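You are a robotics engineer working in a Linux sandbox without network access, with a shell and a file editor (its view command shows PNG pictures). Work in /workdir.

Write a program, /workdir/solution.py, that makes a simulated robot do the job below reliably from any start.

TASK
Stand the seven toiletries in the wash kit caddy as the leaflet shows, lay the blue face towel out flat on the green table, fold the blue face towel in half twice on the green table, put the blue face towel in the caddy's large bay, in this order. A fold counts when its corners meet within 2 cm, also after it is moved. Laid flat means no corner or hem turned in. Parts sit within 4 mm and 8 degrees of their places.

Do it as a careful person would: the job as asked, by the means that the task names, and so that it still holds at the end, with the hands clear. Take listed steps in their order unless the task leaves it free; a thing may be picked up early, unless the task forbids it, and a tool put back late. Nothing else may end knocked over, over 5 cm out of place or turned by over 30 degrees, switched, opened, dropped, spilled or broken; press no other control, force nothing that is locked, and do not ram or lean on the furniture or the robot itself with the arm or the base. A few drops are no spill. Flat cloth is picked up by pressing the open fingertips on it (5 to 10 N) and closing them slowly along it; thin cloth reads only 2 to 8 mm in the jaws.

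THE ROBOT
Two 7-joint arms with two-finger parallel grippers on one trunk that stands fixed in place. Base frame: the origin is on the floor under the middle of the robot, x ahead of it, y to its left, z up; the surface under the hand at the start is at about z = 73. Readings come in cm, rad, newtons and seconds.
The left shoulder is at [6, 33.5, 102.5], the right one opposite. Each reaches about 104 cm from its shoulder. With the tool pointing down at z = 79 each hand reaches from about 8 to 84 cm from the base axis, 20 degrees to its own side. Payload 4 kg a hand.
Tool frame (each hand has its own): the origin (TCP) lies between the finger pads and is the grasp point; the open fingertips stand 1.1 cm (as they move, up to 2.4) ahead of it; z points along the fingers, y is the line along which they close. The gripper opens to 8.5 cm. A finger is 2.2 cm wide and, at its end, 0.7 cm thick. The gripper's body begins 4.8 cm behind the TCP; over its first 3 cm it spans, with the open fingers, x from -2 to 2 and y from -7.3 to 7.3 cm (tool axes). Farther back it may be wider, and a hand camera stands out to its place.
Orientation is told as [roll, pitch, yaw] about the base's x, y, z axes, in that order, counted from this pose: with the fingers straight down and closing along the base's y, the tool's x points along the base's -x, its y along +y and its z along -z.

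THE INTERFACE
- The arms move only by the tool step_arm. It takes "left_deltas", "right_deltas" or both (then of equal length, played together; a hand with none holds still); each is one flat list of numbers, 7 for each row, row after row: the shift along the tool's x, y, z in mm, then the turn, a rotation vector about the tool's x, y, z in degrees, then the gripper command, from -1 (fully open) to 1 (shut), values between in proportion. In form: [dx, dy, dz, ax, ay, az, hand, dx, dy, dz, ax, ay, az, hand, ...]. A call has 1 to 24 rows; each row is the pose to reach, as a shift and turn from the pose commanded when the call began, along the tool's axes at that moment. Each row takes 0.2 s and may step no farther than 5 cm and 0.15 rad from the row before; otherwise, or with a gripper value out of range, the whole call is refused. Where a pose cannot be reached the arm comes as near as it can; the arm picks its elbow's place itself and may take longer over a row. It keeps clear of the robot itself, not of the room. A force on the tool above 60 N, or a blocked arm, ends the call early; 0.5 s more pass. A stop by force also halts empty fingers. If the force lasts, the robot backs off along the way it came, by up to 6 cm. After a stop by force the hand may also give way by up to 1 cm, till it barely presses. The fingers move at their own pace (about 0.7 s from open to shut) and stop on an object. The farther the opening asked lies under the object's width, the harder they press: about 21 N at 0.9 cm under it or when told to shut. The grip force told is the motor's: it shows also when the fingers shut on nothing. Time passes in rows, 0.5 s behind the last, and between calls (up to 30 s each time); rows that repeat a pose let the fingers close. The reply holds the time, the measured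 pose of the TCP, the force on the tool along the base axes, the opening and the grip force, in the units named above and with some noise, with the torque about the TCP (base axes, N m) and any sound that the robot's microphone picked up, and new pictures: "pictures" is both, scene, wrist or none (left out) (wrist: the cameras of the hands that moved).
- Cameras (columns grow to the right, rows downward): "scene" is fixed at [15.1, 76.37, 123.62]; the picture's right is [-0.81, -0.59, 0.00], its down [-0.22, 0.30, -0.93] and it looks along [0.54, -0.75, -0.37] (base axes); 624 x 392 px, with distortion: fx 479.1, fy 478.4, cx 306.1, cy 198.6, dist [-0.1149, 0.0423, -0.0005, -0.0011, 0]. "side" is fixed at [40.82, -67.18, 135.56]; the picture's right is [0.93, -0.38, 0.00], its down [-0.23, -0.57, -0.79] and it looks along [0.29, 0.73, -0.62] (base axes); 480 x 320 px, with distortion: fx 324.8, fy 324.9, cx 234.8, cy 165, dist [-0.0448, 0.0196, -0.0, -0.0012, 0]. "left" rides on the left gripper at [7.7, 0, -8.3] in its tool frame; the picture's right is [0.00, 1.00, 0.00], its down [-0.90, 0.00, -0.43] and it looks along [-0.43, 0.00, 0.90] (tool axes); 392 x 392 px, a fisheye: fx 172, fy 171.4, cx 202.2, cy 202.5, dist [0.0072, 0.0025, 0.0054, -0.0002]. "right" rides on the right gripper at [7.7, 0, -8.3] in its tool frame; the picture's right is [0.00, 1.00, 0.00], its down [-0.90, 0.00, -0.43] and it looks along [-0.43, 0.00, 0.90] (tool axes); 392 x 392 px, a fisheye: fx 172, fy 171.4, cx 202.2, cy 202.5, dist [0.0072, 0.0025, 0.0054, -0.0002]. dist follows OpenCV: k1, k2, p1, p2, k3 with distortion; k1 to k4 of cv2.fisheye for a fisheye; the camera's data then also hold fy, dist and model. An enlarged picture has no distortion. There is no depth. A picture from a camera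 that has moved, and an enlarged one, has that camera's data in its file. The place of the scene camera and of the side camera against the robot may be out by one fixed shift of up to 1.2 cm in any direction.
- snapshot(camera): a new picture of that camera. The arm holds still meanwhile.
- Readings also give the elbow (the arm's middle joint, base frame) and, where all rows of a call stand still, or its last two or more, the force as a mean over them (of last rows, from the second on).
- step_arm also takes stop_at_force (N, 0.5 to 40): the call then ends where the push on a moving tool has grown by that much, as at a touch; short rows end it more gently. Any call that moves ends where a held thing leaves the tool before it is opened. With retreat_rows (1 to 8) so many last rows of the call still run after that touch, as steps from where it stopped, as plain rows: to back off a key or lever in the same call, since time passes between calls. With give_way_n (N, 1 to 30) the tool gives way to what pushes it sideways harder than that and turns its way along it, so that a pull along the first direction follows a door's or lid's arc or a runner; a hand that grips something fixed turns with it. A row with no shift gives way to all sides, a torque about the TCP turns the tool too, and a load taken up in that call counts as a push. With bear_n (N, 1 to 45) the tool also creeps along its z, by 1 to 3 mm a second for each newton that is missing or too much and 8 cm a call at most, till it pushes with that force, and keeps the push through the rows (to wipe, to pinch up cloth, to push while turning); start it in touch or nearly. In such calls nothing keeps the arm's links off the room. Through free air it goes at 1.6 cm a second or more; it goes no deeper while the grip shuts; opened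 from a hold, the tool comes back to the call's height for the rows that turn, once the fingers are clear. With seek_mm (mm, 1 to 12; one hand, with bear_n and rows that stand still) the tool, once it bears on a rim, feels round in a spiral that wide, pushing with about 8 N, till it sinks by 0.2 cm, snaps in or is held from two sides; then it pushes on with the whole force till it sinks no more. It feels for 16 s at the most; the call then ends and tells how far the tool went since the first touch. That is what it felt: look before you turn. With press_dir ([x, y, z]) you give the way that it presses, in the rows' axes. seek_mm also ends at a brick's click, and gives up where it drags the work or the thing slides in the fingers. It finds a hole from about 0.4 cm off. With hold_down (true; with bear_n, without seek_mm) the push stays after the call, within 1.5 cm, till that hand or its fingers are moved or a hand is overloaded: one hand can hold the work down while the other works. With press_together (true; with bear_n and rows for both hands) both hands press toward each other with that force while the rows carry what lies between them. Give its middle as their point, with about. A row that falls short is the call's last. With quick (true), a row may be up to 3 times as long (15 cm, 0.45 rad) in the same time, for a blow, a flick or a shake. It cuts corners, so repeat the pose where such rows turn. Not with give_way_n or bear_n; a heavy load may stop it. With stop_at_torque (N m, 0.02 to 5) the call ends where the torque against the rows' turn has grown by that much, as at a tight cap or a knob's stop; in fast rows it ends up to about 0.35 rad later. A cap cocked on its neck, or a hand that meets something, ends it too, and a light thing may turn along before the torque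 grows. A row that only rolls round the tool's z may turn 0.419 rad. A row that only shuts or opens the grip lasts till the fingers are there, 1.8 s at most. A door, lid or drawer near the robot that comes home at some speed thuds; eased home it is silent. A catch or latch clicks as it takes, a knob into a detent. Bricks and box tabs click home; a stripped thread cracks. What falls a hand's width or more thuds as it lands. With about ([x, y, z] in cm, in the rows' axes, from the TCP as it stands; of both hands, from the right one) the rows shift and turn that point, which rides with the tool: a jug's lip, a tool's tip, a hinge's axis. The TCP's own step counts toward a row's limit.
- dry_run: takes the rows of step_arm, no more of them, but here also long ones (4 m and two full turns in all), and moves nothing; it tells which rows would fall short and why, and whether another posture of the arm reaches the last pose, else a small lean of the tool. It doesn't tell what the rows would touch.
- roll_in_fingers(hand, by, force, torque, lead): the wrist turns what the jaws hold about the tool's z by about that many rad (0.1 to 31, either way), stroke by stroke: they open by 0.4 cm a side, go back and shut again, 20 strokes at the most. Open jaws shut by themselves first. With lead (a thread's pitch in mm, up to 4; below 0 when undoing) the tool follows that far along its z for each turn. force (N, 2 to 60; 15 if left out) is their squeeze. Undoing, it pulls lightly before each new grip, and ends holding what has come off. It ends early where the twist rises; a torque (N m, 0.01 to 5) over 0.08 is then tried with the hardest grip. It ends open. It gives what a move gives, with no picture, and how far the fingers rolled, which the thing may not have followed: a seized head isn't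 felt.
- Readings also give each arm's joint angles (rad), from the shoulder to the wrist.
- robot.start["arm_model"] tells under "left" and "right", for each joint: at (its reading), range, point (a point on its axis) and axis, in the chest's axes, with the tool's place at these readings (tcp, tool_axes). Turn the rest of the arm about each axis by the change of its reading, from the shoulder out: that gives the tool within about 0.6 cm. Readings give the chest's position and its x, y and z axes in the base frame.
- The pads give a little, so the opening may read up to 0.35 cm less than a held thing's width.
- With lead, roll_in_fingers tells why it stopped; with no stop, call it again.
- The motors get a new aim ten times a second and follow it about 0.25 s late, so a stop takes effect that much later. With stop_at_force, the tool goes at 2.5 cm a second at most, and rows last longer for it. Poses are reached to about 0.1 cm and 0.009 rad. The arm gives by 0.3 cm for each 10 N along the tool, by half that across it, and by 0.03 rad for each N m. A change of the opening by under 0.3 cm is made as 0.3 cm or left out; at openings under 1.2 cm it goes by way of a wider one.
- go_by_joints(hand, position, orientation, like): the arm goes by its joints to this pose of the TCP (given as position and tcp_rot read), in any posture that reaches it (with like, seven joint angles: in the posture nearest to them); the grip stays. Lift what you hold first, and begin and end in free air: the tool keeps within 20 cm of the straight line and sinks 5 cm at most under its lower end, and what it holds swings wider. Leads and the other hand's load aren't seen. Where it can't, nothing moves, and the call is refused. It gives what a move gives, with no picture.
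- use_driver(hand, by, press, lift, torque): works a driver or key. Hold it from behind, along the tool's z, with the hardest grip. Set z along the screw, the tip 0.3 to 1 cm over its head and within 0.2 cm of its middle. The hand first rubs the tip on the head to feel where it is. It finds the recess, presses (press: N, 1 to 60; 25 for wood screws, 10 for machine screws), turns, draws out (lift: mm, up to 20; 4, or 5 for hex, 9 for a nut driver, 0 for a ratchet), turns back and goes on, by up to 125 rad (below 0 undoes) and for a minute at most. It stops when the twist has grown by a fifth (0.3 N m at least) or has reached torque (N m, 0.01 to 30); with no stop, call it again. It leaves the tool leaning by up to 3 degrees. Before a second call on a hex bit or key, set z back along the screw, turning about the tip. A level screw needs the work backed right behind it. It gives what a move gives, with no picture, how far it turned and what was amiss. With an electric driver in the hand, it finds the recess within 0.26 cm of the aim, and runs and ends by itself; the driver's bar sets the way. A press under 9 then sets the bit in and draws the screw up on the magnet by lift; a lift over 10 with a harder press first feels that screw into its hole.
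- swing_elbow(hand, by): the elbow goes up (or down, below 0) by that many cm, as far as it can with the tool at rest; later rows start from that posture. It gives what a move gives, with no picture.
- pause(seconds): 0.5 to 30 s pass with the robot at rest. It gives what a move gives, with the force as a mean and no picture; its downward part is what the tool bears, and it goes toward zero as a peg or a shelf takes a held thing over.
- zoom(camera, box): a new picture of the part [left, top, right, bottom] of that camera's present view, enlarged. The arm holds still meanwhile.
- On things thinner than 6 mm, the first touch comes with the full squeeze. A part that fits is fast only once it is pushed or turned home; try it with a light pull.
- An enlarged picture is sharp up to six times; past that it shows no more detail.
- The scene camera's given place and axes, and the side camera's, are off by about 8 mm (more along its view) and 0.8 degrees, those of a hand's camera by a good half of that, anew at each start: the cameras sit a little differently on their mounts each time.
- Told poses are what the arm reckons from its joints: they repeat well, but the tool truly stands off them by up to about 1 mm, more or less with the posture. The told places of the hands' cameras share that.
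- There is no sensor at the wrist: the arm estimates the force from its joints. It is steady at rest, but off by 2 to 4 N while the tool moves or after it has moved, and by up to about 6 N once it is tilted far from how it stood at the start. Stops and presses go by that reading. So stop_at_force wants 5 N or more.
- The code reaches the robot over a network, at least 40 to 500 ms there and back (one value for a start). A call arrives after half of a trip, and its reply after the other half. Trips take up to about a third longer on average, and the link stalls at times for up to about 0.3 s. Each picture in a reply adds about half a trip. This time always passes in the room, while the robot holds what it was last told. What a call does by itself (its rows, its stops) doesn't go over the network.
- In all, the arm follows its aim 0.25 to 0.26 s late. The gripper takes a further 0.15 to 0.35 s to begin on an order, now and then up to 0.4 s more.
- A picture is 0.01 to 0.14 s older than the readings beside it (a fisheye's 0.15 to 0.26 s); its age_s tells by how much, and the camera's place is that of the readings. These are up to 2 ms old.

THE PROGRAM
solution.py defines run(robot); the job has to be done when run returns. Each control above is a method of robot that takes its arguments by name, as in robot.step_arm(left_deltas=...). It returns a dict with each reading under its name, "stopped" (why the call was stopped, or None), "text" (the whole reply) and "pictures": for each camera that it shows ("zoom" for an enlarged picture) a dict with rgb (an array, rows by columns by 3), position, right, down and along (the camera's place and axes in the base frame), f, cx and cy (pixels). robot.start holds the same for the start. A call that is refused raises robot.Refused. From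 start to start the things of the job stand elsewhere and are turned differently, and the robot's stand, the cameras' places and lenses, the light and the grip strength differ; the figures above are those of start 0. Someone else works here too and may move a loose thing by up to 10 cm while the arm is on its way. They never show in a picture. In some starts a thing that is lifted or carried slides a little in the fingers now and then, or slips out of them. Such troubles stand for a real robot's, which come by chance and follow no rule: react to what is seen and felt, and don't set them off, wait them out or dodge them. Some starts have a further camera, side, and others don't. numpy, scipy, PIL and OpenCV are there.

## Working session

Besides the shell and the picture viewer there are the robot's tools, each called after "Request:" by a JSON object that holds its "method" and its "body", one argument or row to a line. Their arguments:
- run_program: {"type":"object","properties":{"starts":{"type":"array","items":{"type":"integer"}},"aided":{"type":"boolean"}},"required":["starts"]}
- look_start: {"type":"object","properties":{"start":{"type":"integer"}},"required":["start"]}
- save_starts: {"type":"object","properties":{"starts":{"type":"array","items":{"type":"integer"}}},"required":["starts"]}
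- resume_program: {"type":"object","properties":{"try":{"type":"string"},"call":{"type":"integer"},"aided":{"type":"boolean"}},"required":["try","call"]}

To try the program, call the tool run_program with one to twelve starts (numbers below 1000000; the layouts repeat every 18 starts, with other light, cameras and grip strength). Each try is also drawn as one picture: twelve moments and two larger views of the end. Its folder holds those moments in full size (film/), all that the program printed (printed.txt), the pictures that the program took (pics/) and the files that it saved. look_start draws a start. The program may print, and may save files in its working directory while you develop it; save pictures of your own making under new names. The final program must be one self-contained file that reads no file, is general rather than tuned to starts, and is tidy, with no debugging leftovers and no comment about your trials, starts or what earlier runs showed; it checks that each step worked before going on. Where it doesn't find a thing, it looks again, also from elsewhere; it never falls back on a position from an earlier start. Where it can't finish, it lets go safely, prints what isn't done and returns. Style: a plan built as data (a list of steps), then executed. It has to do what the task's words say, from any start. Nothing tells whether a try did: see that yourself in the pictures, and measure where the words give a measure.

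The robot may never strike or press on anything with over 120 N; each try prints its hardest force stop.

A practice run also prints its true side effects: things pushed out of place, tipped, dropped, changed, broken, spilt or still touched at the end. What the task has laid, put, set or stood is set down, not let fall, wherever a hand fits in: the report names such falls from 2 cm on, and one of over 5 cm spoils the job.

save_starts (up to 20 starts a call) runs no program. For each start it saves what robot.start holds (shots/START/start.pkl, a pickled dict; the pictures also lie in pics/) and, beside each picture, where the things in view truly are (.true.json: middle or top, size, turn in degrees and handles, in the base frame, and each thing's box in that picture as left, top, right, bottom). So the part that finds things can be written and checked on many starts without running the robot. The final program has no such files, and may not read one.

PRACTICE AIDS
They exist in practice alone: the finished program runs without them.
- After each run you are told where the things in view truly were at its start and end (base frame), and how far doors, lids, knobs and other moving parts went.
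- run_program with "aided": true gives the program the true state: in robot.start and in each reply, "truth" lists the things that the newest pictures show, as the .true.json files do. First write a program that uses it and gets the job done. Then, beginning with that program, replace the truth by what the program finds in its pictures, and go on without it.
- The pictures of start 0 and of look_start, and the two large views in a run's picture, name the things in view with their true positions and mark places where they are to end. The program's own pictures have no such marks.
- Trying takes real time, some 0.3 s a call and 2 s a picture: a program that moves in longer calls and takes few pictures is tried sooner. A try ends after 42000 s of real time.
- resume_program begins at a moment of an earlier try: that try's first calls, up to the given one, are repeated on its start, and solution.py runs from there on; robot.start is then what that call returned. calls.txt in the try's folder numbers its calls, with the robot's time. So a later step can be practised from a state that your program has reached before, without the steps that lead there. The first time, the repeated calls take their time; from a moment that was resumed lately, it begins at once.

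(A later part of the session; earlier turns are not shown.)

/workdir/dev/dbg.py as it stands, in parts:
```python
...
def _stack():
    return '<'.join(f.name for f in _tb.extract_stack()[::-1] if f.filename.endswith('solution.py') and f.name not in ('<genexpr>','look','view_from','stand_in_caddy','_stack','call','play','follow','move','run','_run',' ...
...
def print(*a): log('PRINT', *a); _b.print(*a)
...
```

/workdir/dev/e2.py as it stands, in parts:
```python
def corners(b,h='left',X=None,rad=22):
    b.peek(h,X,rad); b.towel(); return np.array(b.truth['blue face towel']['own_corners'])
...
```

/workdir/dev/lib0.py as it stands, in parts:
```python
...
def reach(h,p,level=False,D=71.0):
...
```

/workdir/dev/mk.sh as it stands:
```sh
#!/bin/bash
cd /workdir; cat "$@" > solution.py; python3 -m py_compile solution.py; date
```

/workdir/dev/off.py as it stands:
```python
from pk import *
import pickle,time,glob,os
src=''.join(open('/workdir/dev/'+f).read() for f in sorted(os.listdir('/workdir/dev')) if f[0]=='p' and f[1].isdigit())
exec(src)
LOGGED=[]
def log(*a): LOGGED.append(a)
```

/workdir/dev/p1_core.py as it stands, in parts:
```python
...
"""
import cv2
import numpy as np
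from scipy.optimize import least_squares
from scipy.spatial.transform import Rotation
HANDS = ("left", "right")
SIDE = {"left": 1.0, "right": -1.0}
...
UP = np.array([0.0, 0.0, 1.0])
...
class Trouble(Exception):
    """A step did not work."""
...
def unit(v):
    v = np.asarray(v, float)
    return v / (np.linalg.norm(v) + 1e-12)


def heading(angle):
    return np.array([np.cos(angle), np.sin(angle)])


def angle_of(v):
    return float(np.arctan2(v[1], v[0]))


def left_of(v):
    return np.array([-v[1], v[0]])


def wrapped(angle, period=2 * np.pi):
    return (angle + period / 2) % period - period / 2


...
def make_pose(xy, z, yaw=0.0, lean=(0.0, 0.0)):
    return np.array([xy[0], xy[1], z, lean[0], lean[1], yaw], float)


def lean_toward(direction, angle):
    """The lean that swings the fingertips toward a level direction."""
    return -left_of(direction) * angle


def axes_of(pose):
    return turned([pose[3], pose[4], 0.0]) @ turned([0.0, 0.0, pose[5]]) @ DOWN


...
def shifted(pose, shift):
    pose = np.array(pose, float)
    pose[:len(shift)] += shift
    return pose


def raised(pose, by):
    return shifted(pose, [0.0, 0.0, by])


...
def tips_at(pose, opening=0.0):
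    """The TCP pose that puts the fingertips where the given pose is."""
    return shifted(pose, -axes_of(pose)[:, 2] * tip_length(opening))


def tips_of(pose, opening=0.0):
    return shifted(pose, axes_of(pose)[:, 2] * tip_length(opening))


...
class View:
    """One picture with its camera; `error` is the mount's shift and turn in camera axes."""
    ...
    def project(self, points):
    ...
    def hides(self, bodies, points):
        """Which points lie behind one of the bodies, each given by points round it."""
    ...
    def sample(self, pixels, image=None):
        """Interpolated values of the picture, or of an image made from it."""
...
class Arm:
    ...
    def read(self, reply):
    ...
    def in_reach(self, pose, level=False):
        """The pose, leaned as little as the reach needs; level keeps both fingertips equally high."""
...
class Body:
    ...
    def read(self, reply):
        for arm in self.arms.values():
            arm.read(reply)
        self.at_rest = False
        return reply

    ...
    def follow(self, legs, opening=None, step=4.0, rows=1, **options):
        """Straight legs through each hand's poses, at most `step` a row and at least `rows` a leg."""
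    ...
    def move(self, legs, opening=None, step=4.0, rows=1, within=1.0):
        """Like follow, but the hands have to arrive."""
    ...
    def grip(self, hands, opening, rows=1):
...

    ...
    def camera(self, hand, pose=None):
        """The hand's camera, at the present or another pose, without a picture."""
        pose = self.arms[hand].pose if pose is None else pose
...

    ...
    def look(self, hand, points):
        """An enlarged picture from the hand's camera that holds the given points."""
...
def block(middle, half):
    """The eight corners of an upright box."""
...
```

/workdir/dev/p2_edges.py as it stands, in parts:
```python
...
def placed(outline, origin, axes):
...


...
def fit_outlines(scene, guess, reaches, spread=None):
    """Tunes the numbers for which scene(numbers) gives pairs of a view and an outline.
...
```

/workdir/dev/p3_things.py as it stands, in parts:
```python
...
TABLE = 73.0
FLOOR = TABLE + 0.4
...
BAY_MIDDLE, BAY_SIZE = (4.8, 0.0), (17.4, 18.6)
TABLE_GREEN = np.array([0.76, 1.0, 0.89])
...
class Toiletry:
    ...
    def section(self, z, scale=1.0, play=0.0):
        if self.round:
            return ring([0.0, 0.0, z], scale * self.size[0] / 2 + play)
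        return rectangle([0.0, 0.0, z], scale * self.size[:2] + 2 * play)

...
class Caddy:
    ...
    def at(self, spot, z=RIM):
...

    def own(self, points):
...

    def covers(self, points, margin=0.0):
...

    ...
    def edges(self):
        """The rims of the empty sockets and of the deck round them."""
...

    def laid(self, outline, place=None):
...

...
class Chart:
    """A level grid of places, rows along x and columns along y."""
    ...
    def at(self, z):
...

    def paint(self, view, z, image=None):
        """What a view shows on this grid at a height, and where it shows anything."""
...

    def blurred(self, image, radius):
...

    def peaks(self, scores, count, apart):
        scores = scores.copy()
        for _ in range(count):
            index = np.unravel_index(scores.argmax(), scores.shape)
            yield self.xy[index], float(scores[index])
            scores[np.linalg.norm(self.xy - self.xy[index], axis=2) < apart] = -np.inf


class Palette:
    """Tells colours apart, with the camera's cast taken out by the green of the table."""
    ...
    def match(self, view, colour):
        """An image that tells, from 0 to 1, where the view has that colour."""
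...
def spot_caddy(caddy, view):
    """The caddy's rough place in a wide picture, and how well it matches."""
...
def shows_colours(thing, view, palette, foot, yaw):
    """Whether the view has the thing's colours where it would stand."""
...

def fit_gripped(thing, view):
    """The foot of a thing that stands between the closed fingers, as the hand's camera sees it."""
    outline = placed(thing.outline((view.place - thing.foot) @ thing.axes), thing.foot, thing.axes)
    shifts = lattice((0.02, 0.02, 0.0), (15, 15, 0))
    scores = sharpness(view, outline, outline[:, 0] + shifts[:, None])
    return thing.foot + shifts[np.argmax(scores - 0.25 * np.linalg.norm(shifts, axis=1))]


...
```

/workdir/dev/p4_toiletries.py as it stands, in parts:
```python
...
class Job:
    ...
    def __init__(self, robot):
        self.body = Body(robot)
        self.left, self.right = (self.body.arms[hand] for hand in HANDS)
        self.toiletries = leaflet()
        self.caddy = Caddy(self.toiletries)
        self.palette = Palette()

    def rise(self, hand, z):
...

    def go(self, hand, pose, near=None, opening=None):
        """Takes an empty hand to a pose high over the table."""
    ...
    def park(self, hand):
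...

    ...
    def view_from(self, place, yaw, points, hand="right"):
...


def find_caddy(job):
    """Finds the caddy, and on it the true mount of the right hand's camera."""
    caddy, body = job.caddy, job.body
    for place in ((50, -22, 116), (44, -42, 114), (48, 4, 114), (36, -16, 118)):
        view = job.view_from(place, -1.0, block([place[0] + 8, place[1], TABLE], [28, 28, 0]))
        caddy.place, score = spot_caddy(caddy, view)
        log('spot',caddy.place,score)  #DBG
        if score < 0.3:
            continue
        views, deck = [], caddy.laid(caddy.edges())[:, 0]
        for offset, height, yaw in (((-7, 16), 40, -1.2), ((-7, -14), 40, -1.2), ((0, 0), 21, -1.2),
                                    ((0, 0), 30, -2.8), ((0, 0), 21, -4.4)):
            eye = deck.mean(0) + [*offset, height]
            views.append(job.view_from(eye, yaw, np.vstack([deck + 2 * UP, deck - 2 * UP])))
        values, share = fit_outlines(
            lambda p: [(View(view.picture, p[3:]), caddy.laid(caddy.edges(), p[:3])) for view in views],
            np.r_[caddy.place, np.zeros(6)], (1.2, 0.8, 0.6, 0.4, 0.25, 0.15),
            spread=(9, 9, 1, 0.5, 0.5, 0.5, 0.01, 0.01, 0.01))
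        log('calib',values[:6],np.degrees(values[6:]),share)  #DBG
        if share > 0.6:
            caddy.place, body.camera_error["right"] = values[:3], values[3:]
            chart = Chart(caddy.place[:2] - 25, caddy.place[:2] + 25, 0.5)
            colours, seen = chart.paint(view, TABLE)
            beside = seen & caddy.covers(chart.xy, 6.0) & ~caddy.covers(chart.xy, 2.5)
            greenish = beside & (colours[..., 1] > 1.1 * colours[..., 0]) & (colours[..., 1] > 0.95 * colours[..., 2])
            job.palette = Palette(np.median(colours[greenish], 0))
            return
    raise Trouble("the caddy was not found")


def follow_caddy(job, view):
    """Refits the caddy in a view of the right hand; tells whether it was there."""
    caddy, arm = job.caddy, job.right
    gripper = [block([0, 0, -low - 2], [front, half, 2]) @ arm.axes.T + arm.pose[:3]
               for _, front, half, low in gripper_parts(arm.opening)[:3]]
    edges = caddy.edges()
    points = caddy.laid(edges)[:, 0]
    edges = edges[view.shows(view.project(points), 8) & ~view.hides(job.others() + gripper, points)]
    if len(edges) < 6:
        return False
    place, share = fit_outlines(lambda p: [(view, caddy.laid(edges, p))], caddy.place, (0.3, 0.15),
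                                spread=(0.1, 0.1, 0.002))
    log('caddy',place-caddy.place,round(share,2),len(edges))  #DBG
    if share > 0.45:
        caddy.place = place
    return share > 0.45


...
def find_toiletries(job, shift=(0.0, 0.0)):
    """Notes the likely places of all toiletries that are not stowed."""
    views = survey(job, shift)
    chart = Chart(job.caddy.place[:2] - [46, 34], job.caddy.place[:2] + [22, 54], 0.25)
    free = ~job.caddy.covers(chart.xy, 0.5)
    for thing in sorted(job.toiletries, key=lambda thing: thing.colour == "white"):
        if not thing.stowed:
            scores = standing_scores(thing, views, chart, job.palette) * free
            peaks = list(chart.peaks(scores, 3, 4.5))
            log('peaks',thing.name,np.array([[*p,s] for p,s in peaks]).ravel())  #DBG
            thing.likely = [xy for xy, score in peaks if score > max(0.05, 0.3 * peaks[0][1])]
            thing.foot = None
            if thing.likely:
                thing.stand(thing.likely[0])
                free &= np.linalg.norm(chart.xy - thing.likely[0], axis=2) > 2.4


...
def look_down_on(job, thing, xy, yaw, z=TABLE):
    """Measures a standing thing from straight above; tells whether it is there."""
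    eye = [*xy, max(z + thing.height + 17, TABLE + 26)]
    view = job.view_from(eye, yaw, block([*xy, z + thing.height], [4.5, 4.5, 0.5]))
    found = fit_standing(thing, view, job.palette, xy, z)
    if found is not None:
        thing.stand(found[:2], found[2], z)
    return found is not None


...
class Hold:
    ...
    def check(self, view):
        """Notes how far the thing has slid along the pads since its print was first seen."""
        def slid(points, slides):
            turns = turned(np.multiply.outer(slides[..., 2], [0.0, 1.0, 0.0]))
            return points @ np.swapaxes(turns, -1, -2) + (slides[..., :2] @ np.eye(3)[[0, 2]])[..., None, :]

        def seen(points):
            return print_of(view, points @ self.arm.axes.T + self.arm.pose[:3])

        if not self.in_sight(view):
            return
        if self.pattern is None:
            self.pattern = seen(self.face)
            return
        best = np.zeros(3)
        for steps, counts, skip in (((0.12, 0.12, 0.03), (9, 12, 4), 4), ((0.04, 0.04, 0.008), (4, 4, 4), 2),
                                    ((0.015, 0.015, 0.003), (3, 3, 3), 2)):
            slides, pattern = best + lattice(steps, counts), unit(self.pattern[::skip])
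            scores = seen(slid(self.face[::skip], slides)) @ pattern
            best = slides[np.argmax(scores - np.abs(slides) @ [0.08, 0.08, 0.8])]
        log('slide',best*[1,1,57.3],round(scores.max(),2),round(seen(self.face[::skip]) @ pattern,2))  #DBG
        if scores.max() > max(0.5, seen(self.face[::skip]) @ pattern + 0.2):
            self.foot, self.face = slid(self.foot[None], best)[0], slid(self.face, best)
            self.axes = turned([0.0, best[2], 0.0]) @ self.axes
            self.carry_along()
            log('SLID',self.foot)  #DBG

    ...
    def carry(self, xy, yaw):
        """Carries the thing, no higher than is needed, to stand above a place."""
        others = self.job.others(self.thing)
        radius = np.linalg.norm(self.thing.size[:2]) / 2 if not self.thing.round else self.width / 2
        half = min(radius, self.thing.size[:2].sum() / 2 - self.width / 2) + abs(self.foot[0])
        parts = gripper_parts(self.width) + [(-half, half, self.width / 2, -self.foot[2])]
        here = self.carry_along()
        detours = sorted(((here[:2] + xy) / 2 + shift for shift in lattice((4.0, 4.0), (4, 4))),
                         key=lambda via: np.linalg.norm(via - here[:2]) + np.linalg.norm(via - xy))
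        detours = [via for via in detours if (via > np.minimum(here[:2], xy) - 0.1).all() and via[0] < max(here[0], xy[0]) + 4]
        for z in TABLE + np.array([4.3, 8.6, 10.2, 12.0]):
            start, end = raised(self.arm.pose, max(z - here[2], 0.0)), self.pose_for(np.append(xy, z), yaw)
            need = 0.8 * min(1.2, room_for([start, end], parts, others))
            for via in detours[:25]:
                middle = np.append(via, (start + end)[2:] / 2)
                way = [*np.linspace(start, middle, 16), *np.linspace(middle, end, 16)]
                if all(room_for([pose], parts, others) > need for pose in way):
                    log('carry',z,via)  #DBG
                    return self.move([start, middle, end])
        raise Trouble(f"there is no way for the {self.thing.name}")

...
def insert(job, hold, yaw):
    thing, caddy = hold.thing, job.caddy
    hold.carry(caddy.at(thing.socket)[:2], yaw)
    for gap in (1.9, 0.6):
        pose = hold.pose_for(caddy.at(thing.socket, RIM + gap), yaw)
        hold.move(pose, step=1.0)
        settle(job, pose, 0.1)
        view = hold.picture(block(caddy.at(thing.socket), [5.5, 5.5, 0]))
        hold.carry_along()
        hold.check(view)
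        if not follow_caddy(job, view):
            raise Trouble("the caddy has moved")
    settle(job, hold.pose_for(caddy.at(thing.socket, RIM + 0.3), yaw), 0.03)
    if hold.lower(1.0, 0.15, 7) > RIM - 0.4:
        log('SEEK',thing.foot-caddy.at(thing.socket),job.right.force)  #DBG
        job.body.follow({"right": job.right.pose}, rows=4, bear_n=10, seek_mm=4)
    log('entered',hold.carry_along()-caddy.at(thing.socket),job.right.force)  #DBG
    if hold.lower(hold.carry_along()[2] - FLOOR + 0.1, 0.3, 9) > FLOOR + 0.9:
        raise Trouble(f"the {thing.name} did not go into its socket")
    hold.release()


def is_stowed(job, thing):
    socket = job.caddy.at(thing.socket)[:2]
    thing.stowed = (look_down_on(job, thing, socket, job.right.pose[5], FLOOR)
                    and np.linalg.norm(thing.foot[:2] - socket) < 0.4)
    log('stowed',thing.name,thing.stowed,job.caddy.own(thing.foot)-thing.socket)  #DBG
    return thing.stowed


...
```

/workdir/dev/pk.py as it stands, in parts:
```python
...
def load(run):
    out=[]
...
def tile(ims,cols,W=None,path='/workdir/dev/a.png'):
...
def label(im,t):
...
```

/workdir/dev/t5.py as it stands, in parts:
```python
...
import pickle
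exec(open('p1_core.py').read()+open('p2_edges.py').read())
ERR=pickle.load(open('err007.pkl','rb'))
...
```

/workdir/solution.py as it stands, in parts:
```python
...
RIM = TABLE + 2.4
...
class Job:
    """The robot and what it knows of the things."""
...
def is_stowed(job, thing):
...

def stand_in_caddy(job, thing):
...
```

```bash
cd /workdir/dev; python3 - <<'E'
import re
s=open('p4_toiletries.py').read()
a=s.index('def find_caddy(job):'); b=s.index('def follow_caddy')
s=s[:a]+'''def calibrate(job, hand, eyes):
    """Fits the caddy and the true mount of a hand's camera to several views; tells whether they fit."""
    caddy, body = job.caddy, job.body
    deck = caddy.laid(caddy.edges())[:, 0]
    views = [job.view_from(deck.mean(0) + offset, yaw, np.vstack([deck + 2 * UP, deck - 2 * UP]), hand)
             for offset, yaw in eyes]
    caddy_spread = (9, 9, 1) if hand == "right" else (0.01, 0.01, 0.0003)
    values, share = fit_outlines(
        lambda p: [(View(view.picture, p[3:]), caddy.laid(caddy.edges(), p[:3])) for view in views],
        np.r_[caddy.place, np.zeros(6)], (1.2, 0.8, 0.6, 0.4, 0.25, 0.15),
        spread=(*caddy_spread, 0.5, 0.5, 0.5, 0.01, 0.01, 0.01))
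    log('calib',hand,values[:6],np.degrees(values[6:]),share)  #DBG
    if share < 0.6:
        return False
    caddy.place, body.camera_error[hand] = values[:3], values[3:]
    chart = Chart(caddy.place[:2] - 25, caddy.place[:2] + 25, 0.5)
    colours, seen = chart.paint(views[0], TABLE)
    beside = seen & caddy.covers(chart.xy, 6.0) & ~caddy.covers(chart.xy, 2.5)
    greenish = beside & (colours[..., 1] > 1.1 * colours[..., 0]) & (colours[..., 1] > 0.95 * colours[..., 2])
    job.palettes[hand] = Palette(np.median(colours[greenish], 0))
    return True


def find_caddy(job):
    """Finds the caddy with the right hand's camera."""
    eyes = [((-7, 16, 40), -1.2), ((-7, -14, 40), -1.2), ((0, 0, 21), -1.2), ((0, 0, 30), -2.8), ((0, 0, 21), -4.4)]
    for place in ((50, -22, 116), (44, -42, 114), (48, 4, 114), (36, -16, 118)):
        view = job.view_from(place, -1.0, block([place[0] + 8, place[1], TABLE], [28, 28, 0]))
        job.caddy.place, score = spot_caddy(job.caddy, view)
        log('spot',job.caddy.place,score)  #DBG
        if score > 0.3 and calibrate(job, "right", eyes):
            return
    raise Trouble("the caddy was not found")


def match_cameras(job):
    """Brings the left hand's camera into line with the right one."""
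    job.park("right")
    calibrate(job, "left", [((0, 20, 36), 3.1), ((0, 8, 32), 4.2), ((0, 12, 22), 3.1), ((0, 6, 28), 1.9)])
    job.park("left")


'''+s[b:]
s=s.replace('''        self.palette = Palette()
''','''        self.palettes = {hand: Palette() for hand in HANDS}
        self.towel = self.work_place = None
''').replace('job.palette,','job.palettes["right"],').replace('job.palette)','job.palettes["right"])')
s=s.replace('''    if not shows_colours(thing, view, job.palettes["right"], thing.foot, angle_of(thing.axes[:, 0])):''','''    if not still_stands(thing, view, job.palettes["right"]):''')
s=s.replace("np.array([4.3, 8.6, 10.2, 12.0])","np.array([5.4, 8.6, 10.2, 12.0])").replace("for gap in (1.9, 0.6):","for gap in (3.0, 0.7):")
s=s.replace('''        best = np.zeros(3)
        for steps, counts, skip in (((0.12, 0.12, 0.03), (9, 12, 4), 4),''','''        best = np.array([0.0, 1.3, 0.0])
        for steps, counts, skip in (((0.12, 0.1, 0.03), (9, 20, 5), 4),''')
s=s.replace("[0.08, 0.08, 0.8]","[0.08, 0.05, 0.8]")
s=s.replace("    log('stowed',thing.name,thing.stowed,job.caddy.own(thing.foot)-thing.socket)  #DBG","    log('stowed',thing.name,thing.stowed)  #DBG")
open('p4_toiletries.py','w').write(s)
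s=open('p3_things.py').read()
s=s.replace('''def fit_gripped(''','''def still_stands(thing, view, palette):
    """Whether a close view shows the thing's top where it was measured."""
    top = placed(thing.top(), thing.foot, thing.axes)
    _, share = fit_outlines(lambda p: [(view, placed(top, [*p, 0.0], np.eye(3)))], (0, 0), (0.3, 0.12), spread=(1, 1))
    inside = (top[:, 0] + top[:, 0].mean(0)) / 2
    log('still',round(share,2),view.sample(view.project(inside), palette.match(view, "table")).mean())  #DBG
    return share > 0.45 and view.sample(view.project(inside), palette.match(view, "table")).mean() < 0.6


def fit_gripped(''')
open('p3_things.py','w').write(s)
s=open('p1_core.py').read()
s=s.replace("from scipy.optimize","from scipy import ndimage\nfrom scipy.optimize")
open('p1_core.py','w').write(s)
E
cat > p5_towel.py <<'E'


# ---------------------------------------------------------------- seeing the towel

TOWEL = 28.5
LAYER = 0.5


def largest(mask):
    """The largest patch of a mask, with its holes filled."""
    labels, count = ndimage.label(mask)
    if count == 0:
        return mask
    return ndimage.binary_fill_holes(labels == np.argmax(np.bincount(labels[mask])))


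def blue_in(job, hand, view, chart, z):
    """Where on a chart a view shows the towel's blue, with its stripes bridged; and where it shows anything."""
    blue, seen = chart.paint(view, z, job.palettes[hand].match(view, "towel"))
    blue = (chart.blurred(blue, 0.1) > 0.5) & seen & ~view.hides(job.others(), chart.at(z))
    return largest(chart.grown(chart.grown(blue, 0.8), -0.8)), seen


def cloth_in(job, hand, view, chart, z):
    """The same with its white hem: all that lies next to the blue and is not green."""
    blue, seen = blue_in(job, hand, view, chart, z)
    around = chart.grown(blue, 5.0) & ~chart.grown(blue, 1.5) & seen
    if not around.any():
        return blue, seen
    colours = chart.blurred(chart.paint(view, z)[0], 0.07)
    colours = colours * TABLE_GREEN / np.median(colours[around], 0)
    hem = (colours @ [0.35, -1.0, 0.65] > -0.028 * colours.sum(2)) & chart.grown(blue, 1.1)
    return largest(chart.grown(chart.grown(hem | blue, -0.15), 0.15)), seen


class Shape:
    """The towel's outline from above. Its corners: near left, near right, far right, far left."""

    def __init__(self, chart, mask):
        self.chart, self.mask = chart, mask
        self.area = mask.sum() * chart.cell ** 2
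        if self.area < 60:
            raise Trouble("the towel was not found")
        self.middle = chart.xy[mask].mean(0)
        cells = max(cv2.findContours(np.uint8(mask), cv2.RETR_EXTERNAL, cv2.CHAIN_APPROX_NONE)[0], key=len)[:, 0]
        points = ndimage.gaussian_filter1d(chart.xy[cells[:, 1], cells[:, 0]], 1.0, axis=0, mode="wrap")
        way = np.r_[0, np.cumsum(np.linalg.norm(np.diff(points, axis=0), axis=1))]
        self.points = np.column_stack([np.interp(np.arange(0, way[-1], 0.1), way, values) for values in points.T])
        angle = wrapped(np.radians(cv2.minAreaRect(np.float32(self.points))[2]), np.pi / 2)
        outward = heading(angle + np.pi * np.array([0.75, -0.75, -0.25, 0.25])).T
        self.corners = self.points[(self.points @ outward.T).argmax(0)] + 0.15 * outward
        self.sides = np.linalg.norm(self.corners - np.roll(self.corners, -1, 0), axis=1)
        self.left = unit(self.corners[3] - self.corners[2])
        self.far = -left_of(self.left)

    def is_rectangle(self, depth, width, within):
        """Whether it is a full rectangle of about this size."""
        diagonals = np.linalg.norm(self.corners[:2] - self.corners[2:], axis=1)
        misses = np.r_[self.sides - [width, depth, width, depth], (diagonals - np.hypot(depth, width)) / 1.3]
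        log('rectangle',misses,round(self.area/(depth*width),3))  #DBG
        return np.abs(misses).max() < within and abs(self.area - depth * width) < 0.7 * within * (depth + width)

    def tips(self):
        """The outline's pointed places, each with how much it looks like a corner of the cloth."""
        def bend(steps):
            back, on = (np.roll(self.points, k, 0) - self.points for k in (steps, -steps))
            return np.pi - np.abs(wrapped(np.arctan2(*on.T) - np.arctan2(*back.T)))

        convex = self.chart.value(self.chart.blurred(self.mask, 0.5), self.points) < 0.45
        pointed = np.minimum((bend(6) + bend(11)) / 2, 1.45) * convex + 0.05 * bend(8)
        found = (pointed == ndimage.maximum_filter1d(pointed, 21, mode="wrap")) & (pointed > 0.4)
        return list(zip(self.points[found], pointed[found]))

    def hem_ends(self):
        """Pairs of tips, right and left, that seem to be the two ends of one hem; the likeliest first."""
        cloth, pairs = self.chart.xy[self.mask][::25], []
        for right, right_merit in self.tips():
            for left, left_merit in self.tips():
                length, slant = np.linalg.norm(left - right), abs(wrapped(angle_of(left - right) - np.pi / 2))
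                if 13 < length < TOWEL + 2 and slant < 1.1:
                    nearer = ((cloth - right) @ left_of(left - right) > 0).mean()
                    merit = (1.5 * (right_merit + left_merit) + 0.15 * length - 1.5 * max(slant - 0.5, 0)
                             - 3 * max(min(nearer, 1 - nearer), 0.25) + 0.4 * nearer)
                    pairs.append((merit, right, left))
        log('pairs',[(round(m,2),r,l) for m,r,l in sorted(pairs, key=lambda pair: -pair[0])[:3]])  #DBG
        return [pair[1:] for pair in sorted(pairs, key=lambda pair: -pair[0])]


def watch_from(job, hand, middle):
    """A view of the towel from a hand's own side."""
    return job.view_from([middle[0] + 2, middle[1] + 17 * SIDE[hand], TABLE + 31], np.pi * SIDE[hand],
                         block([*middle, TABLE + 1], [18, 18, 1]), hand)


def see_towel(job, middle):
    """Measures the towel's outline as what both hands' cameras agree on."""
    for _ in range(2):
        chart = Chart(middle - 24, middle + 24, 0.08)
        views = {hand: watch_from(job, hand, middle) for hand in HANDS}
        masks, seen = zip(*(cloth_in(job, hand, view, chart, TABLE + 0.3) for hand, view in views.items()))
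        job.towel = Shape(chart, largest(np.any(masks, 0) & np.all(np.array(masks) | ~np.array(seen), 0)))
        towel_log(job)  #DBG
        if np.abs(job.towel.points - middle).max() < 17.5:
            break
        middle = job.towel.middle
    return job.towel


def free_square(chart, free):
    """The middle of the place where the spread towel has most room round it."""
    cost = 0.15 * np.abs(chart.xy[..., 0] - 54) + 0.03 * np.abs(chart.xy[..., 1])
    for margin, weight in ((0.5, 1.0), (2.5, 0.4), (4.0, 0.2), (5.5, 0.1)):
        side = TOWEL + 2 * margin
        cost += weight * side ** 2 * ndimage.uniform_filter(1.0 - free, round(side / chart.cell) | 1, mode="nearest")
    return next(chart.peaks(-cost, 1, 1.0))[0]


def find_towel(job):
    """Finds the towel, and a free part of the green table for the work."""
    job.park("left")
    x, y = job.caddy.place[:2]
    for place in ((x - 8, y + 30), (x - 4, y + 42), (x - 14, y + 14)):
        chart = Chart((22, y + 4), (98, y + 68), 0.25)
        view = job.view_from([min(place[0], 54), place[1], TABLE + 42], -1.57, block([*place, TABLE], [42, 36, 0]))
        cloth, _ = cloth_in(job, "right", view, chart, TABLE)
        if cloth.sum() * chart.cell ** 2 > 100:
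            green, seen = chart.paint(view, TABLE, job.palettes["right"].match(view, "table"))
            free = (chart.blurred(green, 0.5) > 0.3) & seen | chart.grown(cloth, 1.5)
            job.work_place = free_square(chart, free)
            log('work place',job.work_place)  #DBG
            return see_towel(job, chart.xy[cloth].mean(0))
    raise Trouble("the towel was not found")


# ---------------------------------------------------------------- handling the towel

def towel_pose(job, hand, xy, z, yaw, lean=(0.0, 0.0)):
    """The pose that puts the shut fingertips at a place, within reach."""
    arm = job.body.arms[hand]
    leaned = arm.in_reach(tips_at(make_pose(xy, z, yaw, lean)))
    return tips_at(make_pose(xy, z, yaw, leaned[3:5]))


class Pinch:
    """A grip on the towel's edge: one finger comes down on the table, the other on the cloth."""

    def __init__(self, job, hand, xy, inward, yaw, opening, thickness, lean, shift):
        self.hand, self.yaw, self.opening, self.shift = hand, yaw, opening, inward * shift
        self.xy, self.inward = xy, inward
        tips = make_pose(xy, TABLE, yaw, lean_toward(inward, lean))
        tips[3:5] = job.body.arms[hand].in_reach(tips_at(raised(tips, 1.5), opening), level=True)[3:5]
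        tilt = np.abs(axes_of(tips)[2])
        height = 1.1 * tilt[0] + max((opening / 2 + 0.7) * tilt[1], thickness - opening / 2 * tilt[1])
        self.pose = tips_at(raised(tips, height), opening)

    def still_there(self, job):
        """Whether the towel lies under the hovering hand as it was measured."""
        chart = Chart(self.xy - 5, self.xy + 5, 0.1)
        view = job.body.look(self.hand, block([*self.xy, TABLE], [5, 5, 0]))
        blue, seen = blue_in(job, self.hand, view, chart, TABLE + 0.4)
        expected = job.towel.chart.value(job.towel.mask, chart.xy) > 0.5
        log('hover',self.hand,(blue == expected)[seen].mean(),seen.mean())  #DBG
        return (blue == expected)[seen].mean() > 0.7


def pinch(job, *pinches):
    """Presses the open fingertips down and closes them slowly along the cloth."""
    body, arms = job.body, job.body.arms
    for each in pinches:
        job.go(each.hand, raised(each.pose, 9.0), each.yaw, each.opening)
    if not all(each.still_there(job) for each in pinches):
        raise Trouble("the towel has moved")
    body.move({each.hand: raised(each.pose, 3.0) for each in pinches}, step=2.0)
    body.follow({each.hand: raised(each.pose, 0.2) for each in pinches}, step=0.5, stop_at_force=12)
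    body.follow({each.hand: arms[each.hand].pose for each in pinches}, rows=3, bear_n=7)
    body.follow({each.hand: shifted(arms[each.hand].pose, each.shift) for each in pinches}, 0.0, rows=8, bear_n=7)
    log('GRIPS',[arms[each.hand].opening for each in pinches])  #DBG
    return {each.hand: tips_of(arms[each.hand].pose)[:2] for each in pinches}


def holds_cloth(job, hands, least=0.1):
    if min(job.body.arms[hand].opening for hand in hands) < least:
        raise Trouble("the towel is not in the fingers")


def lead(job, legs, step=2.2):
    """Moves hands that hold the towel."""
    holds_cloth(job, legs)
    job.body.move(legs, step=step, within=1.5)
    holds_cloth(job, legs)


def let_go(job, hands, opening=3.5):
    job.body.grip(hands, opening, rows=2)
    job.body.move({hand: job.body.arms[hand].in_reach(raised(job.body.arms[hand].pose, 7.0)) for hand in hands},
                  step=1.5, within=2.0)


def arc(job, hand, start, end, height, yaw):
    """Poses that take the fingertips over in an arch, from one place to another."""
    shares = np.linspace(0, 1, 17)[1:]
    points = start + np.outer(shares, end - start) + np.outer(height * np.abs(np.sin(np.pi * shares)) ** 0.8, UP)
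    return [towel_pose(job, hand, point, point[2], yaw) for point in points]


def lay_out(job, attempt):
    """Lifts the towel by the ends of one hem and draws it out over the table."""
    towel = job.towel
    pairs = towel.hem_ends()
    if not pairs:
        raise Trouble("no two corners of the towel were found")
    ends = dict(zip(("right", "left"), pairs[0]))
    ends = true_ends(ends)  #DBG
    along = unit(ends["left"] - ends["right"])
    body_side = left_of(along) * np.sign((towel.middle - ends["right"]) @ left_of(along))
    depth = 1.6 + 0.5 * (attempt % 3)
    held = pinch(job, *(Pinch(job, hand, end + depth * (body_side - SIDE[hand] * along), -SIDE[hand] * along,
                              angle_of(along) - np.pi / 2 + np.pi * SIDE[hand], 5.0, LAYER, V('lean0',0.1), V('shift0',1.0))
                        for hand, end in ends.items()))
    x, y = job.work_place

    def both(ahead, z, span):
        return {hand: towel_pose(job, hand, (x + ahead, y + SIDE[hand] * span / 2), z, np.pi * SIDE[hand],
                                 lean_toward(heading(0.0), 0.15)) for hand in HANDS}

    lead(job, {hand: raised(job.body.arms[hand].pose, 8.0) for hand in HANDS})
    lead(job, both(-13, TABLE + 31, max(np.linalg.norm(held["left"] - held["right"]), 19.0)), step=3.0)
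    strained = job.body.follow(both(-14.6, TABLE + 31, TOWEL - 3.3), step=0.5, stop_at_force=7)
    span = job.left.pose[1] - job.right.pose[1] - (1.0 if strained else 0.0)
    log('span',span,strained)  #DBG
    way = [both(ahead, TABLE + z, span) for ahead, z in ((-14.6, 28), (-7.6, 21), (6.4, 7), (9.4, 2), (11.4, 0.7))]
    lead(job, {hand: [poses[hand] for poses in way] for hand in HANDS})
    let_go(job, HANDS)
    see_towel(job, job.work_place)


def is_flat(towel):
    return towel.is_rectangle(TOWEL, TOWEL, 1.3)


def fold_away(job, attempt):
    """Both hands lay the near corners on the far ones."""
    towel = job.towel
    along = unit(towel.corners[0] - towel.corners[1])
    inward = -left_of(along)
    yaws = {hand: angle_of(inward) + 1.5 * np.pi * SIDE[hand] for hand in HANDS}
    held = pinch(job, *(Pinch(job, hand, corner + 1.2 * inward - 1.8 * SIDE[hand] * along, inward,
                              yaws[hand], 4.5, LAYER, 0.06 * attempt, 1.8)
                        for hand, corner in zip(HANDS, towel.corners)))
    span = np.linalg.norm(held["left"] - held["right"])
    middle = towel.corners[2:].mean(0) - 2.4 * towel.far - 0.5 * towel.left
    lead(job, {hand: arc(job, hand, np.append(held[hand], TABLE + 0.4),
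                         np.append(middle + SIDE[hand] * span / 2 * towel.left, TABLE + 1.1), 11.5, yaws[hand])
               for hand in HANDS}, step=4.5)
    let_go(job, HANDS)
    see_towel(job, towel.middle + 5 * towel.far)


def fold_across(job, attempt):
    """The left hand lays the left end of the folded towel on its right end."""
    towel = job.towel
    yaw, back = angle_of(towel.far) + np.pi, V('back2',6.0)
    down_left, down_right = (unit(towel.corners[near] - towel.corners[far]) for near, far in ((0, 3), (1, 2)))
    job.rise("right", TABLE + 20)
    job.go("right", shifted(job.right.pose, [-6.0, -20.0]))
    held = pinch(job, Pinch(job, "left", towel.corners[3] + back * down_left - 1.4 * towel.left, -towel.left,
                            yaw, 5.0, 2.2 * LAYER, 0.18, 1.5))
    holds_cloth(job, ["left"], 0.1)
    end = towel.corners[2] + (back + 0.5) * down_right + 3.5 * towel.left
    lead(job, {"left": arc(job, "left", np.append(held["left"], TABLE + 0.5), np.append(end, TABLE + 2.0), 11.5, yaw)},
         step=4.5)
    let_go(job, ["left"], 4.5)
    see_towel(job, towel.middle - 7 * towel.left)


def put_in_bay(job, attempt):
    """The right hand takes the folded towel by its open edge and lays it in the large bay."""
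    towel, caddy = job.towel, job.caddy
    job.park("left")
    back = V('back3',5.5)
    edge = towel.corners[2] + back * unit(towel.corners[1] - towel.corners[2])
    held = pinch(job, Pinch(job, "right", edge + 1.6 * towel.left, towel.left, angle_of(towel.far) - np.pi,
                            6.0, 3.8 * LAYER, V('lean3',0.3), 1.5))["right"]
    holds_cloth(job, ["right"], 0.1)
    lead(job, {"right": [towel_pose(job, "right", held + aside * towel.left, TABLE + z, job.right.pose[5],
                                    lean_toward(towel.left, lean))
                         for aside, z, lean in ((3, 6.5, 0.3), (7, 12, 0.1), (7, 17, 0.0))]}, step=1.8)
    towel_log(job,'hang')  #DBG
    ahead = BAY_MIDDLE[0] + TOWEL / 4 - back
    left = left_of(heading(caddy.place[2]))
    lead(job, {"right": [towel_pose(job, "right", caddy.at((ahead, aside)), FLOOR + z, caddy.place[2] - np.pi,
                                    lean_toward(left, lean))
                         for aside, z, lean in ((7, 16.6, 0.0), (6.5, 11.5, 0.0), (3, 9, 0.15), (-1, 5, 0.3),
                                                (-2.6, 2.2, 0.3))]}, step=1.8)
    let_go(job, ["right"], 4.5)
    view = job.view_from(caddy.at(BAY_MIDDLE, TABLE + 30), -np.pi, block(caddy.at(BAY_MIDDLE), [12, 12, 0]))
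    towel_log(job,'bay')  #DBG
E
python3 - <<'E'
s=open('/workdir/dev/p3_things.py').read()
s=s.replace('''    def peaks(self''','''    def grown(self, mask, by):
        """The mask, grown or (below 0) shrunk by so much."""
        if by < 0:
            return ~self.grown(~mask, -by)
        return cv2.distanceTransform(np.uint8(~mask), cv2.DIST_L2, 5) * self.cell <= by

    def value(self, image, xy):
        """The image's values at places."""
        return ndimage.map_coordinates(np.float32(image), np.moveaxis((xy - self.low) / self.cell, -1, 0), order=1)

    def peaks(self''')
open('/workdir/dev/p3_things.py','w').write(s)
E
cat > t13.py <<'E'
from off import *
class J:
    def others(s): return []
ims=[]
for run in sorted(glob.glob('../runs/009_*'))+['../runs/008_start3','../runs/008_start6']:
    D=load(run.split('/')[-1]); d=[d for d in D if 'survey' in d['by']][2]
    v=View(d['pic'],d['err']['right']); T=d['truth']; x,y=T['wash kit caddy']['centre'][:2]; tx,ty=D[0]['truth']['green table']['top'][:2]
    job=J(); chart=Chart((22,y+4),(98,y+68),0.25); col,seen=chart.paint(v,73)
    g=seen&(col[...,1]>1.1*col[...,0])&(col[...,1]>.95*col[...,2]); job.palettes={'right':Palette(np.median(col[g],0))}
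    cloth,_=cloth_in(job,'right',v,chart,73); green,seen=chart.paint(v,73,job.palettes['right'].match(v,'table'))
    free=(chart.blurred(green,.5)>.3)&seen|chart.grown(cloth,1.5); w=free_square(chart,free)
    ch=Chart(chart.xy[cloth].mean(0)-24,chart.xy[cloth].mean(0)+24,.08); S=Shape(ch,cloth_in(job,'right',v,ch,73.3)[0]); p=S.hem_ends()[0]; c=np.array(T['blue face towel']['own_corners'])
    print(run[-8:],w-[tx,ty],w[1]-y,p[0]-c[2,:2],p[1]-c[3,:2])
    im=col.copy(); im[~free]=im[~free]*.5+[100,0,0]; im[cloth]=im[cloth]*.5+[0,0,120]; im[np.abs(np.abs(chart.xy-w).max(2)-14.3)<.2]=255; ims.append(im[::-1,::-1])
tile(ims,6)
E
python3 t13.py
```

```text
start108 [ -5.95 -11.5 ] 37.5 [ 0.26 -0.08] [0.37 0.07]
start109 [ -9.2 -17. ] 35.0 [-16.8    7.48] [ 0.21 -0.01]
start110 [ -6.2 -16. ] 32.0 [-16.5    9.17] [0.25 0.1 ]
start112 [-5.95 -9.8 ] 38.0 [ 0.45 -0.02] [-0.01  0.04]
start113 [ -8.95 -19.  ] 30.0 [ 0.19 -0.13] [ 0.3  -0.04]
start115 [ -7.2 -11. ] 38.0 [-18.3    5.56] [ 0.09 -0.02]
start116 [ -7.7 -10.5] 38.0 [-0.23 -0.01] [ 0.1  -0.01]
start118 [ -7.95 -10.7 ] 37.5 [-13.01   5.77] [-0.09 -0.04]
start122 [ -7.7 -11.4] 37.0 [-0.14 -0.06] [ 0.04 -0.12]
start123 [ -6.2  -10.05] 36.75 [-17.96   6.71] [0.31 0.22]
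8_start3 [ -4.7 -13.1] 38.0 [0.21 0.09] [0.36 0.29]
8_start6 [ -7.2 -12.5] 36.5 [-17.36   7.6 ] [0.29 0.31]
```

View /workdir/dev/a.png

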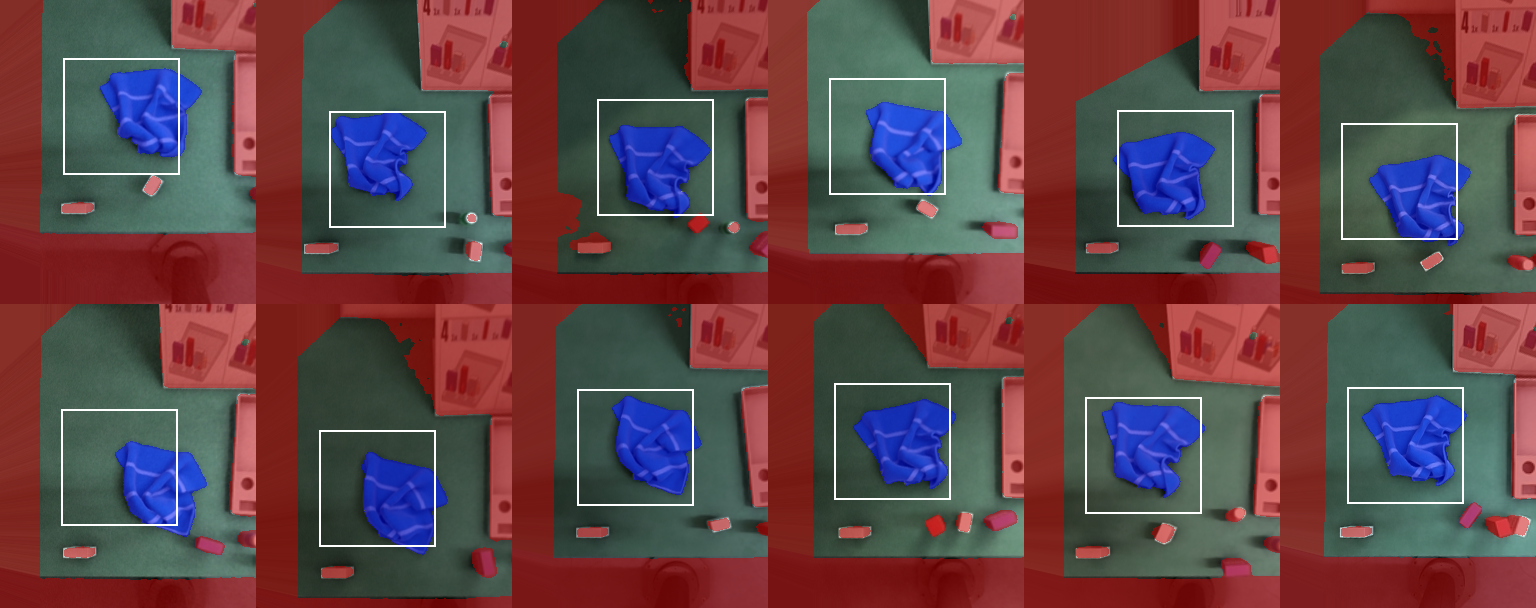

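```bash
cd /workdir/dev; python3 - <<'E'
s=open('p5_towel.py').read()
a=s.index('        return list(zip(self.points[found]'); b=s.index('        log(\'pairs\'')
s=s[:a]+'''        return list(zip(np.flatnonzero(found), pointed[found]))

    def hem_ends(self):
        """Pairs of tips, right and left, that seem to be the two ends of one hem; the likeliest first."""
        cloth, pairs = self.chart.xy[self.mask][::25], []
        for (first, first_merit), (second, second_merit) in itertools.combinations(self.tips(), 2):
            right, left = sorted(self.points[[first, second]], key=lambda point: point[1])
            length, slant = np.linalg.norm(left - right), abs(angle_of(left - right) - np.pi / 2)
            way_round = 0.1 * abs(wrapped(second - first, len(self.points)))
            nearer = ((cloth - right) @ left_of(left - right) > 0).mean()
            if 13 < length < TOWEL + 2 and slant < 1.1:
                merit = (1.5 * (first_merit + second_merit) + 0.15 * length - 2.0 * max(slant - 0.4, 0)
                         - 0.1 * max(way_round - TOWEL - 2, 0) - 3 * max(min(nearer, 1 - nearer), 0.25) + 0.7 * nearer)
                pairs.append((merit, right, left))
                log('pair',np.array([merit,*right,*left,first_merit,second_merit,length,slant,way_round,nearer])) if 0 else 0  #DBG
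'''+s[b:]
open('p5_towel.py','w').write(s)
s=open('p1_core.py').read()
s=s.replace("import cv2\n","import itertools\n\nimport cv2\n")
open('p1_core.py','w').write(s)
E
sed -i "s/print(run\[-8:\],w-\[tx,ty\],w\[1\]-y,p\[0\]-c\[2,:2\],p\[1\]-c\[3,:2\])/print(run[-8:],[(float(m),np.linalg.norm(r-c[2,:2]).round(1).item(),np.linalg.norm(l-c[3,:2]).round(1).item()) for m,r,l in LOGGED[-1][1]])/" t13.py; python3 t13.py
```

```text
start108 [(6.38, 0.3, 0.4), (5.18, 16.7, 0.4), (4.98, 18.9, 0.4)]
start109 [(6.18, 0.1, 0.2), (6.17, 18.4, 0.2), (5.52, 0.1, 3.5)]
start110 [(6.8, 0.1, 0.3), (6.27, 18.9, 0.3), (5.89, 0.1, 4.2)]
start112 [(6.08, 0.5, 0.0), (6.04, 0.6, 0.0), (5.15, 15.8, 0.0)]
start113 [(6.69, 0.2, 0.3), (5.78, 18.6, 0.3), (4.56, 0.2, 15.6)]
start115 [(6.62, 0.0, 0.1), (6.54, 19.1, 0.1), (5.5, 0.0, 3.6)]
start116 [(6.19, 0.2, 0.1), (5.19, 13.0, 0.1), (5.1, 0.2, 18.4)]
start118 [(5.6, 0.2, 0.1), (5.52, 0.2, 4.0), (5.2, 14.2, 0.1)]
start122 [(6.28, 0.2, 0.1), (5.38, 0.2, 4.3), (5.21, 0.2, 18.7)]
start123 [(6.76, 0.1, 0.4), (6.42, 19.2, 0.4), (4.8, 21.2, 0.4)]
8_start3 [(6.84, 0.2, 0.5), (6.03, 0.2, 3.4), (6.01, 20.0, 0.5)]
8_start6 [(6.71, 0.3, 0.4), (6.43, 18.9, 0.4), (4.49, 8.4, 0.4)]
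```

```bash
cd /workdir/dev; sed -i 's/- 2.0 \* max(slant - 0.4, 0)/- 3.5 * max(slant - 0.4, 0)/; /log(.pair.,np.array/d' p5_towel.py
cat >> dbg.py <<'E'
import re as _re
_m = _re.search(r'start(\d+)', _os.getcwd() + ' '.join(_sys.argv)); _K = int(_m[1]) if _m else _os.getpid()
log('cwd', _os.getcwd(), _K)
def V(name, default):
    v = globals().get('VARIANTS', {}).get(name)
    if v is None: return default
    x = v[0][(_K // v[1]) % len(v[0])]; log('VARIANT', name, x); return x
def _C():
    t = TRUTH.get('blue face towel'); return None if t is None else np.array(t['own_corners'])
def towel_log(job, tag=None):
    if tag == 'hang':
        job.body.robot.snapshot(camera='scene')
    c = _C()
    if c is None: return
    t = TRUTH['blue face towel']
    log('TOWEL', tag or _stack().split('<')[3:4], 'c2', c[2], 'd0', c[0]-c[2], 'd1', c[1]-c[2], 'd3', c[3]-c[2], 'top', t['top_z'], 'open', t['lies_open'])
    if not tag: log('SEEN', (job.towel.corners - c[2, :2]).ravel(), 'sides', job.towel.sides, 'area', round(job.towel.area))
    if tag == 'bay': log('BAYPOS', job.caddy.own(c).ravel() - np.tile(BAY_MIDDLE, 4))
def true_ends(ends):
    c = _C()
    if c is None: return ends
    e = {h: np.linalg.norm(c[:, :2] - p, axis=1) for h, p in ends.items()}
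    log('ENDS', {h: (int(v.argmin()), round(float(v.min()), 2)) for h, v in e.items()})
    if globals().get('FALLBACK') and (max(v.min() for v in e.values()) > 1.5 or (e['left'].argmin() - e['right'].argmin()) % 2 == 0):
        log('FALLBACK'); return {'right': c[2, :2], 'left': c[3, :2]}
    return ends
E
cat > e6.py <<'E'

FALLBACK=True
VARIANTS={'back2':((6.0,4.0),1),'back3':((5.5,3.5),2),'lean3':((0.3,0.45),4)}
def attempt(job,f,n,ok=lambda job:True):
    for a in range(n):
        try:
            f(job,a)
            if ok(job): return True
            log('NOT OK',f.__name__)
        except Trouble as t:
            log('TROUBLE',t); job.bad.append(f.__name__+':'+str(t)[:30])
            hs=[h for h in HANDS if job.body.arms[h].asked<1]
            if hs:
                job.body.follow({h:raised(job.body.arms[h].pose,min(0,77-job.body.arms[h].pose[2])) for h in hs},step=2); let_go(job,hs)
            for h in HANDS: job.rise(h,90)
            see_towel(job,job.towel.middle)
    return False
def run(robot):
    job=Job(robot); job.park('left'); find_caddy(job); match_cameras(job); bad=job.bad=[]
    for thing in job.toiletries:
        for k in range(2):
            try:
                stand_in_caddy(job,thing); break
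            except Trouble as t:
                log('TROUBLE',t); bad.append(str(t)[:40]); job.body.look('right',block(job.right.pose[:3]-3*UP,[9,9,4]))
                if job.right.asked<job.right.opening-.1:
                    job.body.follow({'right':raised(job.right.pose,-9)},step=.4,stop_at_force=7)
                job.body.grip(['right'],job.right.opening+.8,2); thing.likely=[]
                if is_stowed(job,thing): break
    find_towel(job)
    if attempt(job,lay_out,3,lambda job:is_flat(job.towel)) and attempt(job,fold_away,2):
        job.towel.is_rectangle(14.4,28.8,1)
        if attempt(job,fold_across,2):
            job.towel.is_rectangle(14.4,14.8,1); attempt(job,put_in_bay,2)
    print(sum(t.stowed for t in job.toiletries),bad)
E
cd ..; dev/mk.sh dev/p[1-5]_*.py dev/e6.py dev/dbg.py; python3 -m pyflakes solution.py 2>&1 | head
```

```text
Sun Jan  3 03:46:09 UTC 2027
python3.13: No module named pyflakes
```

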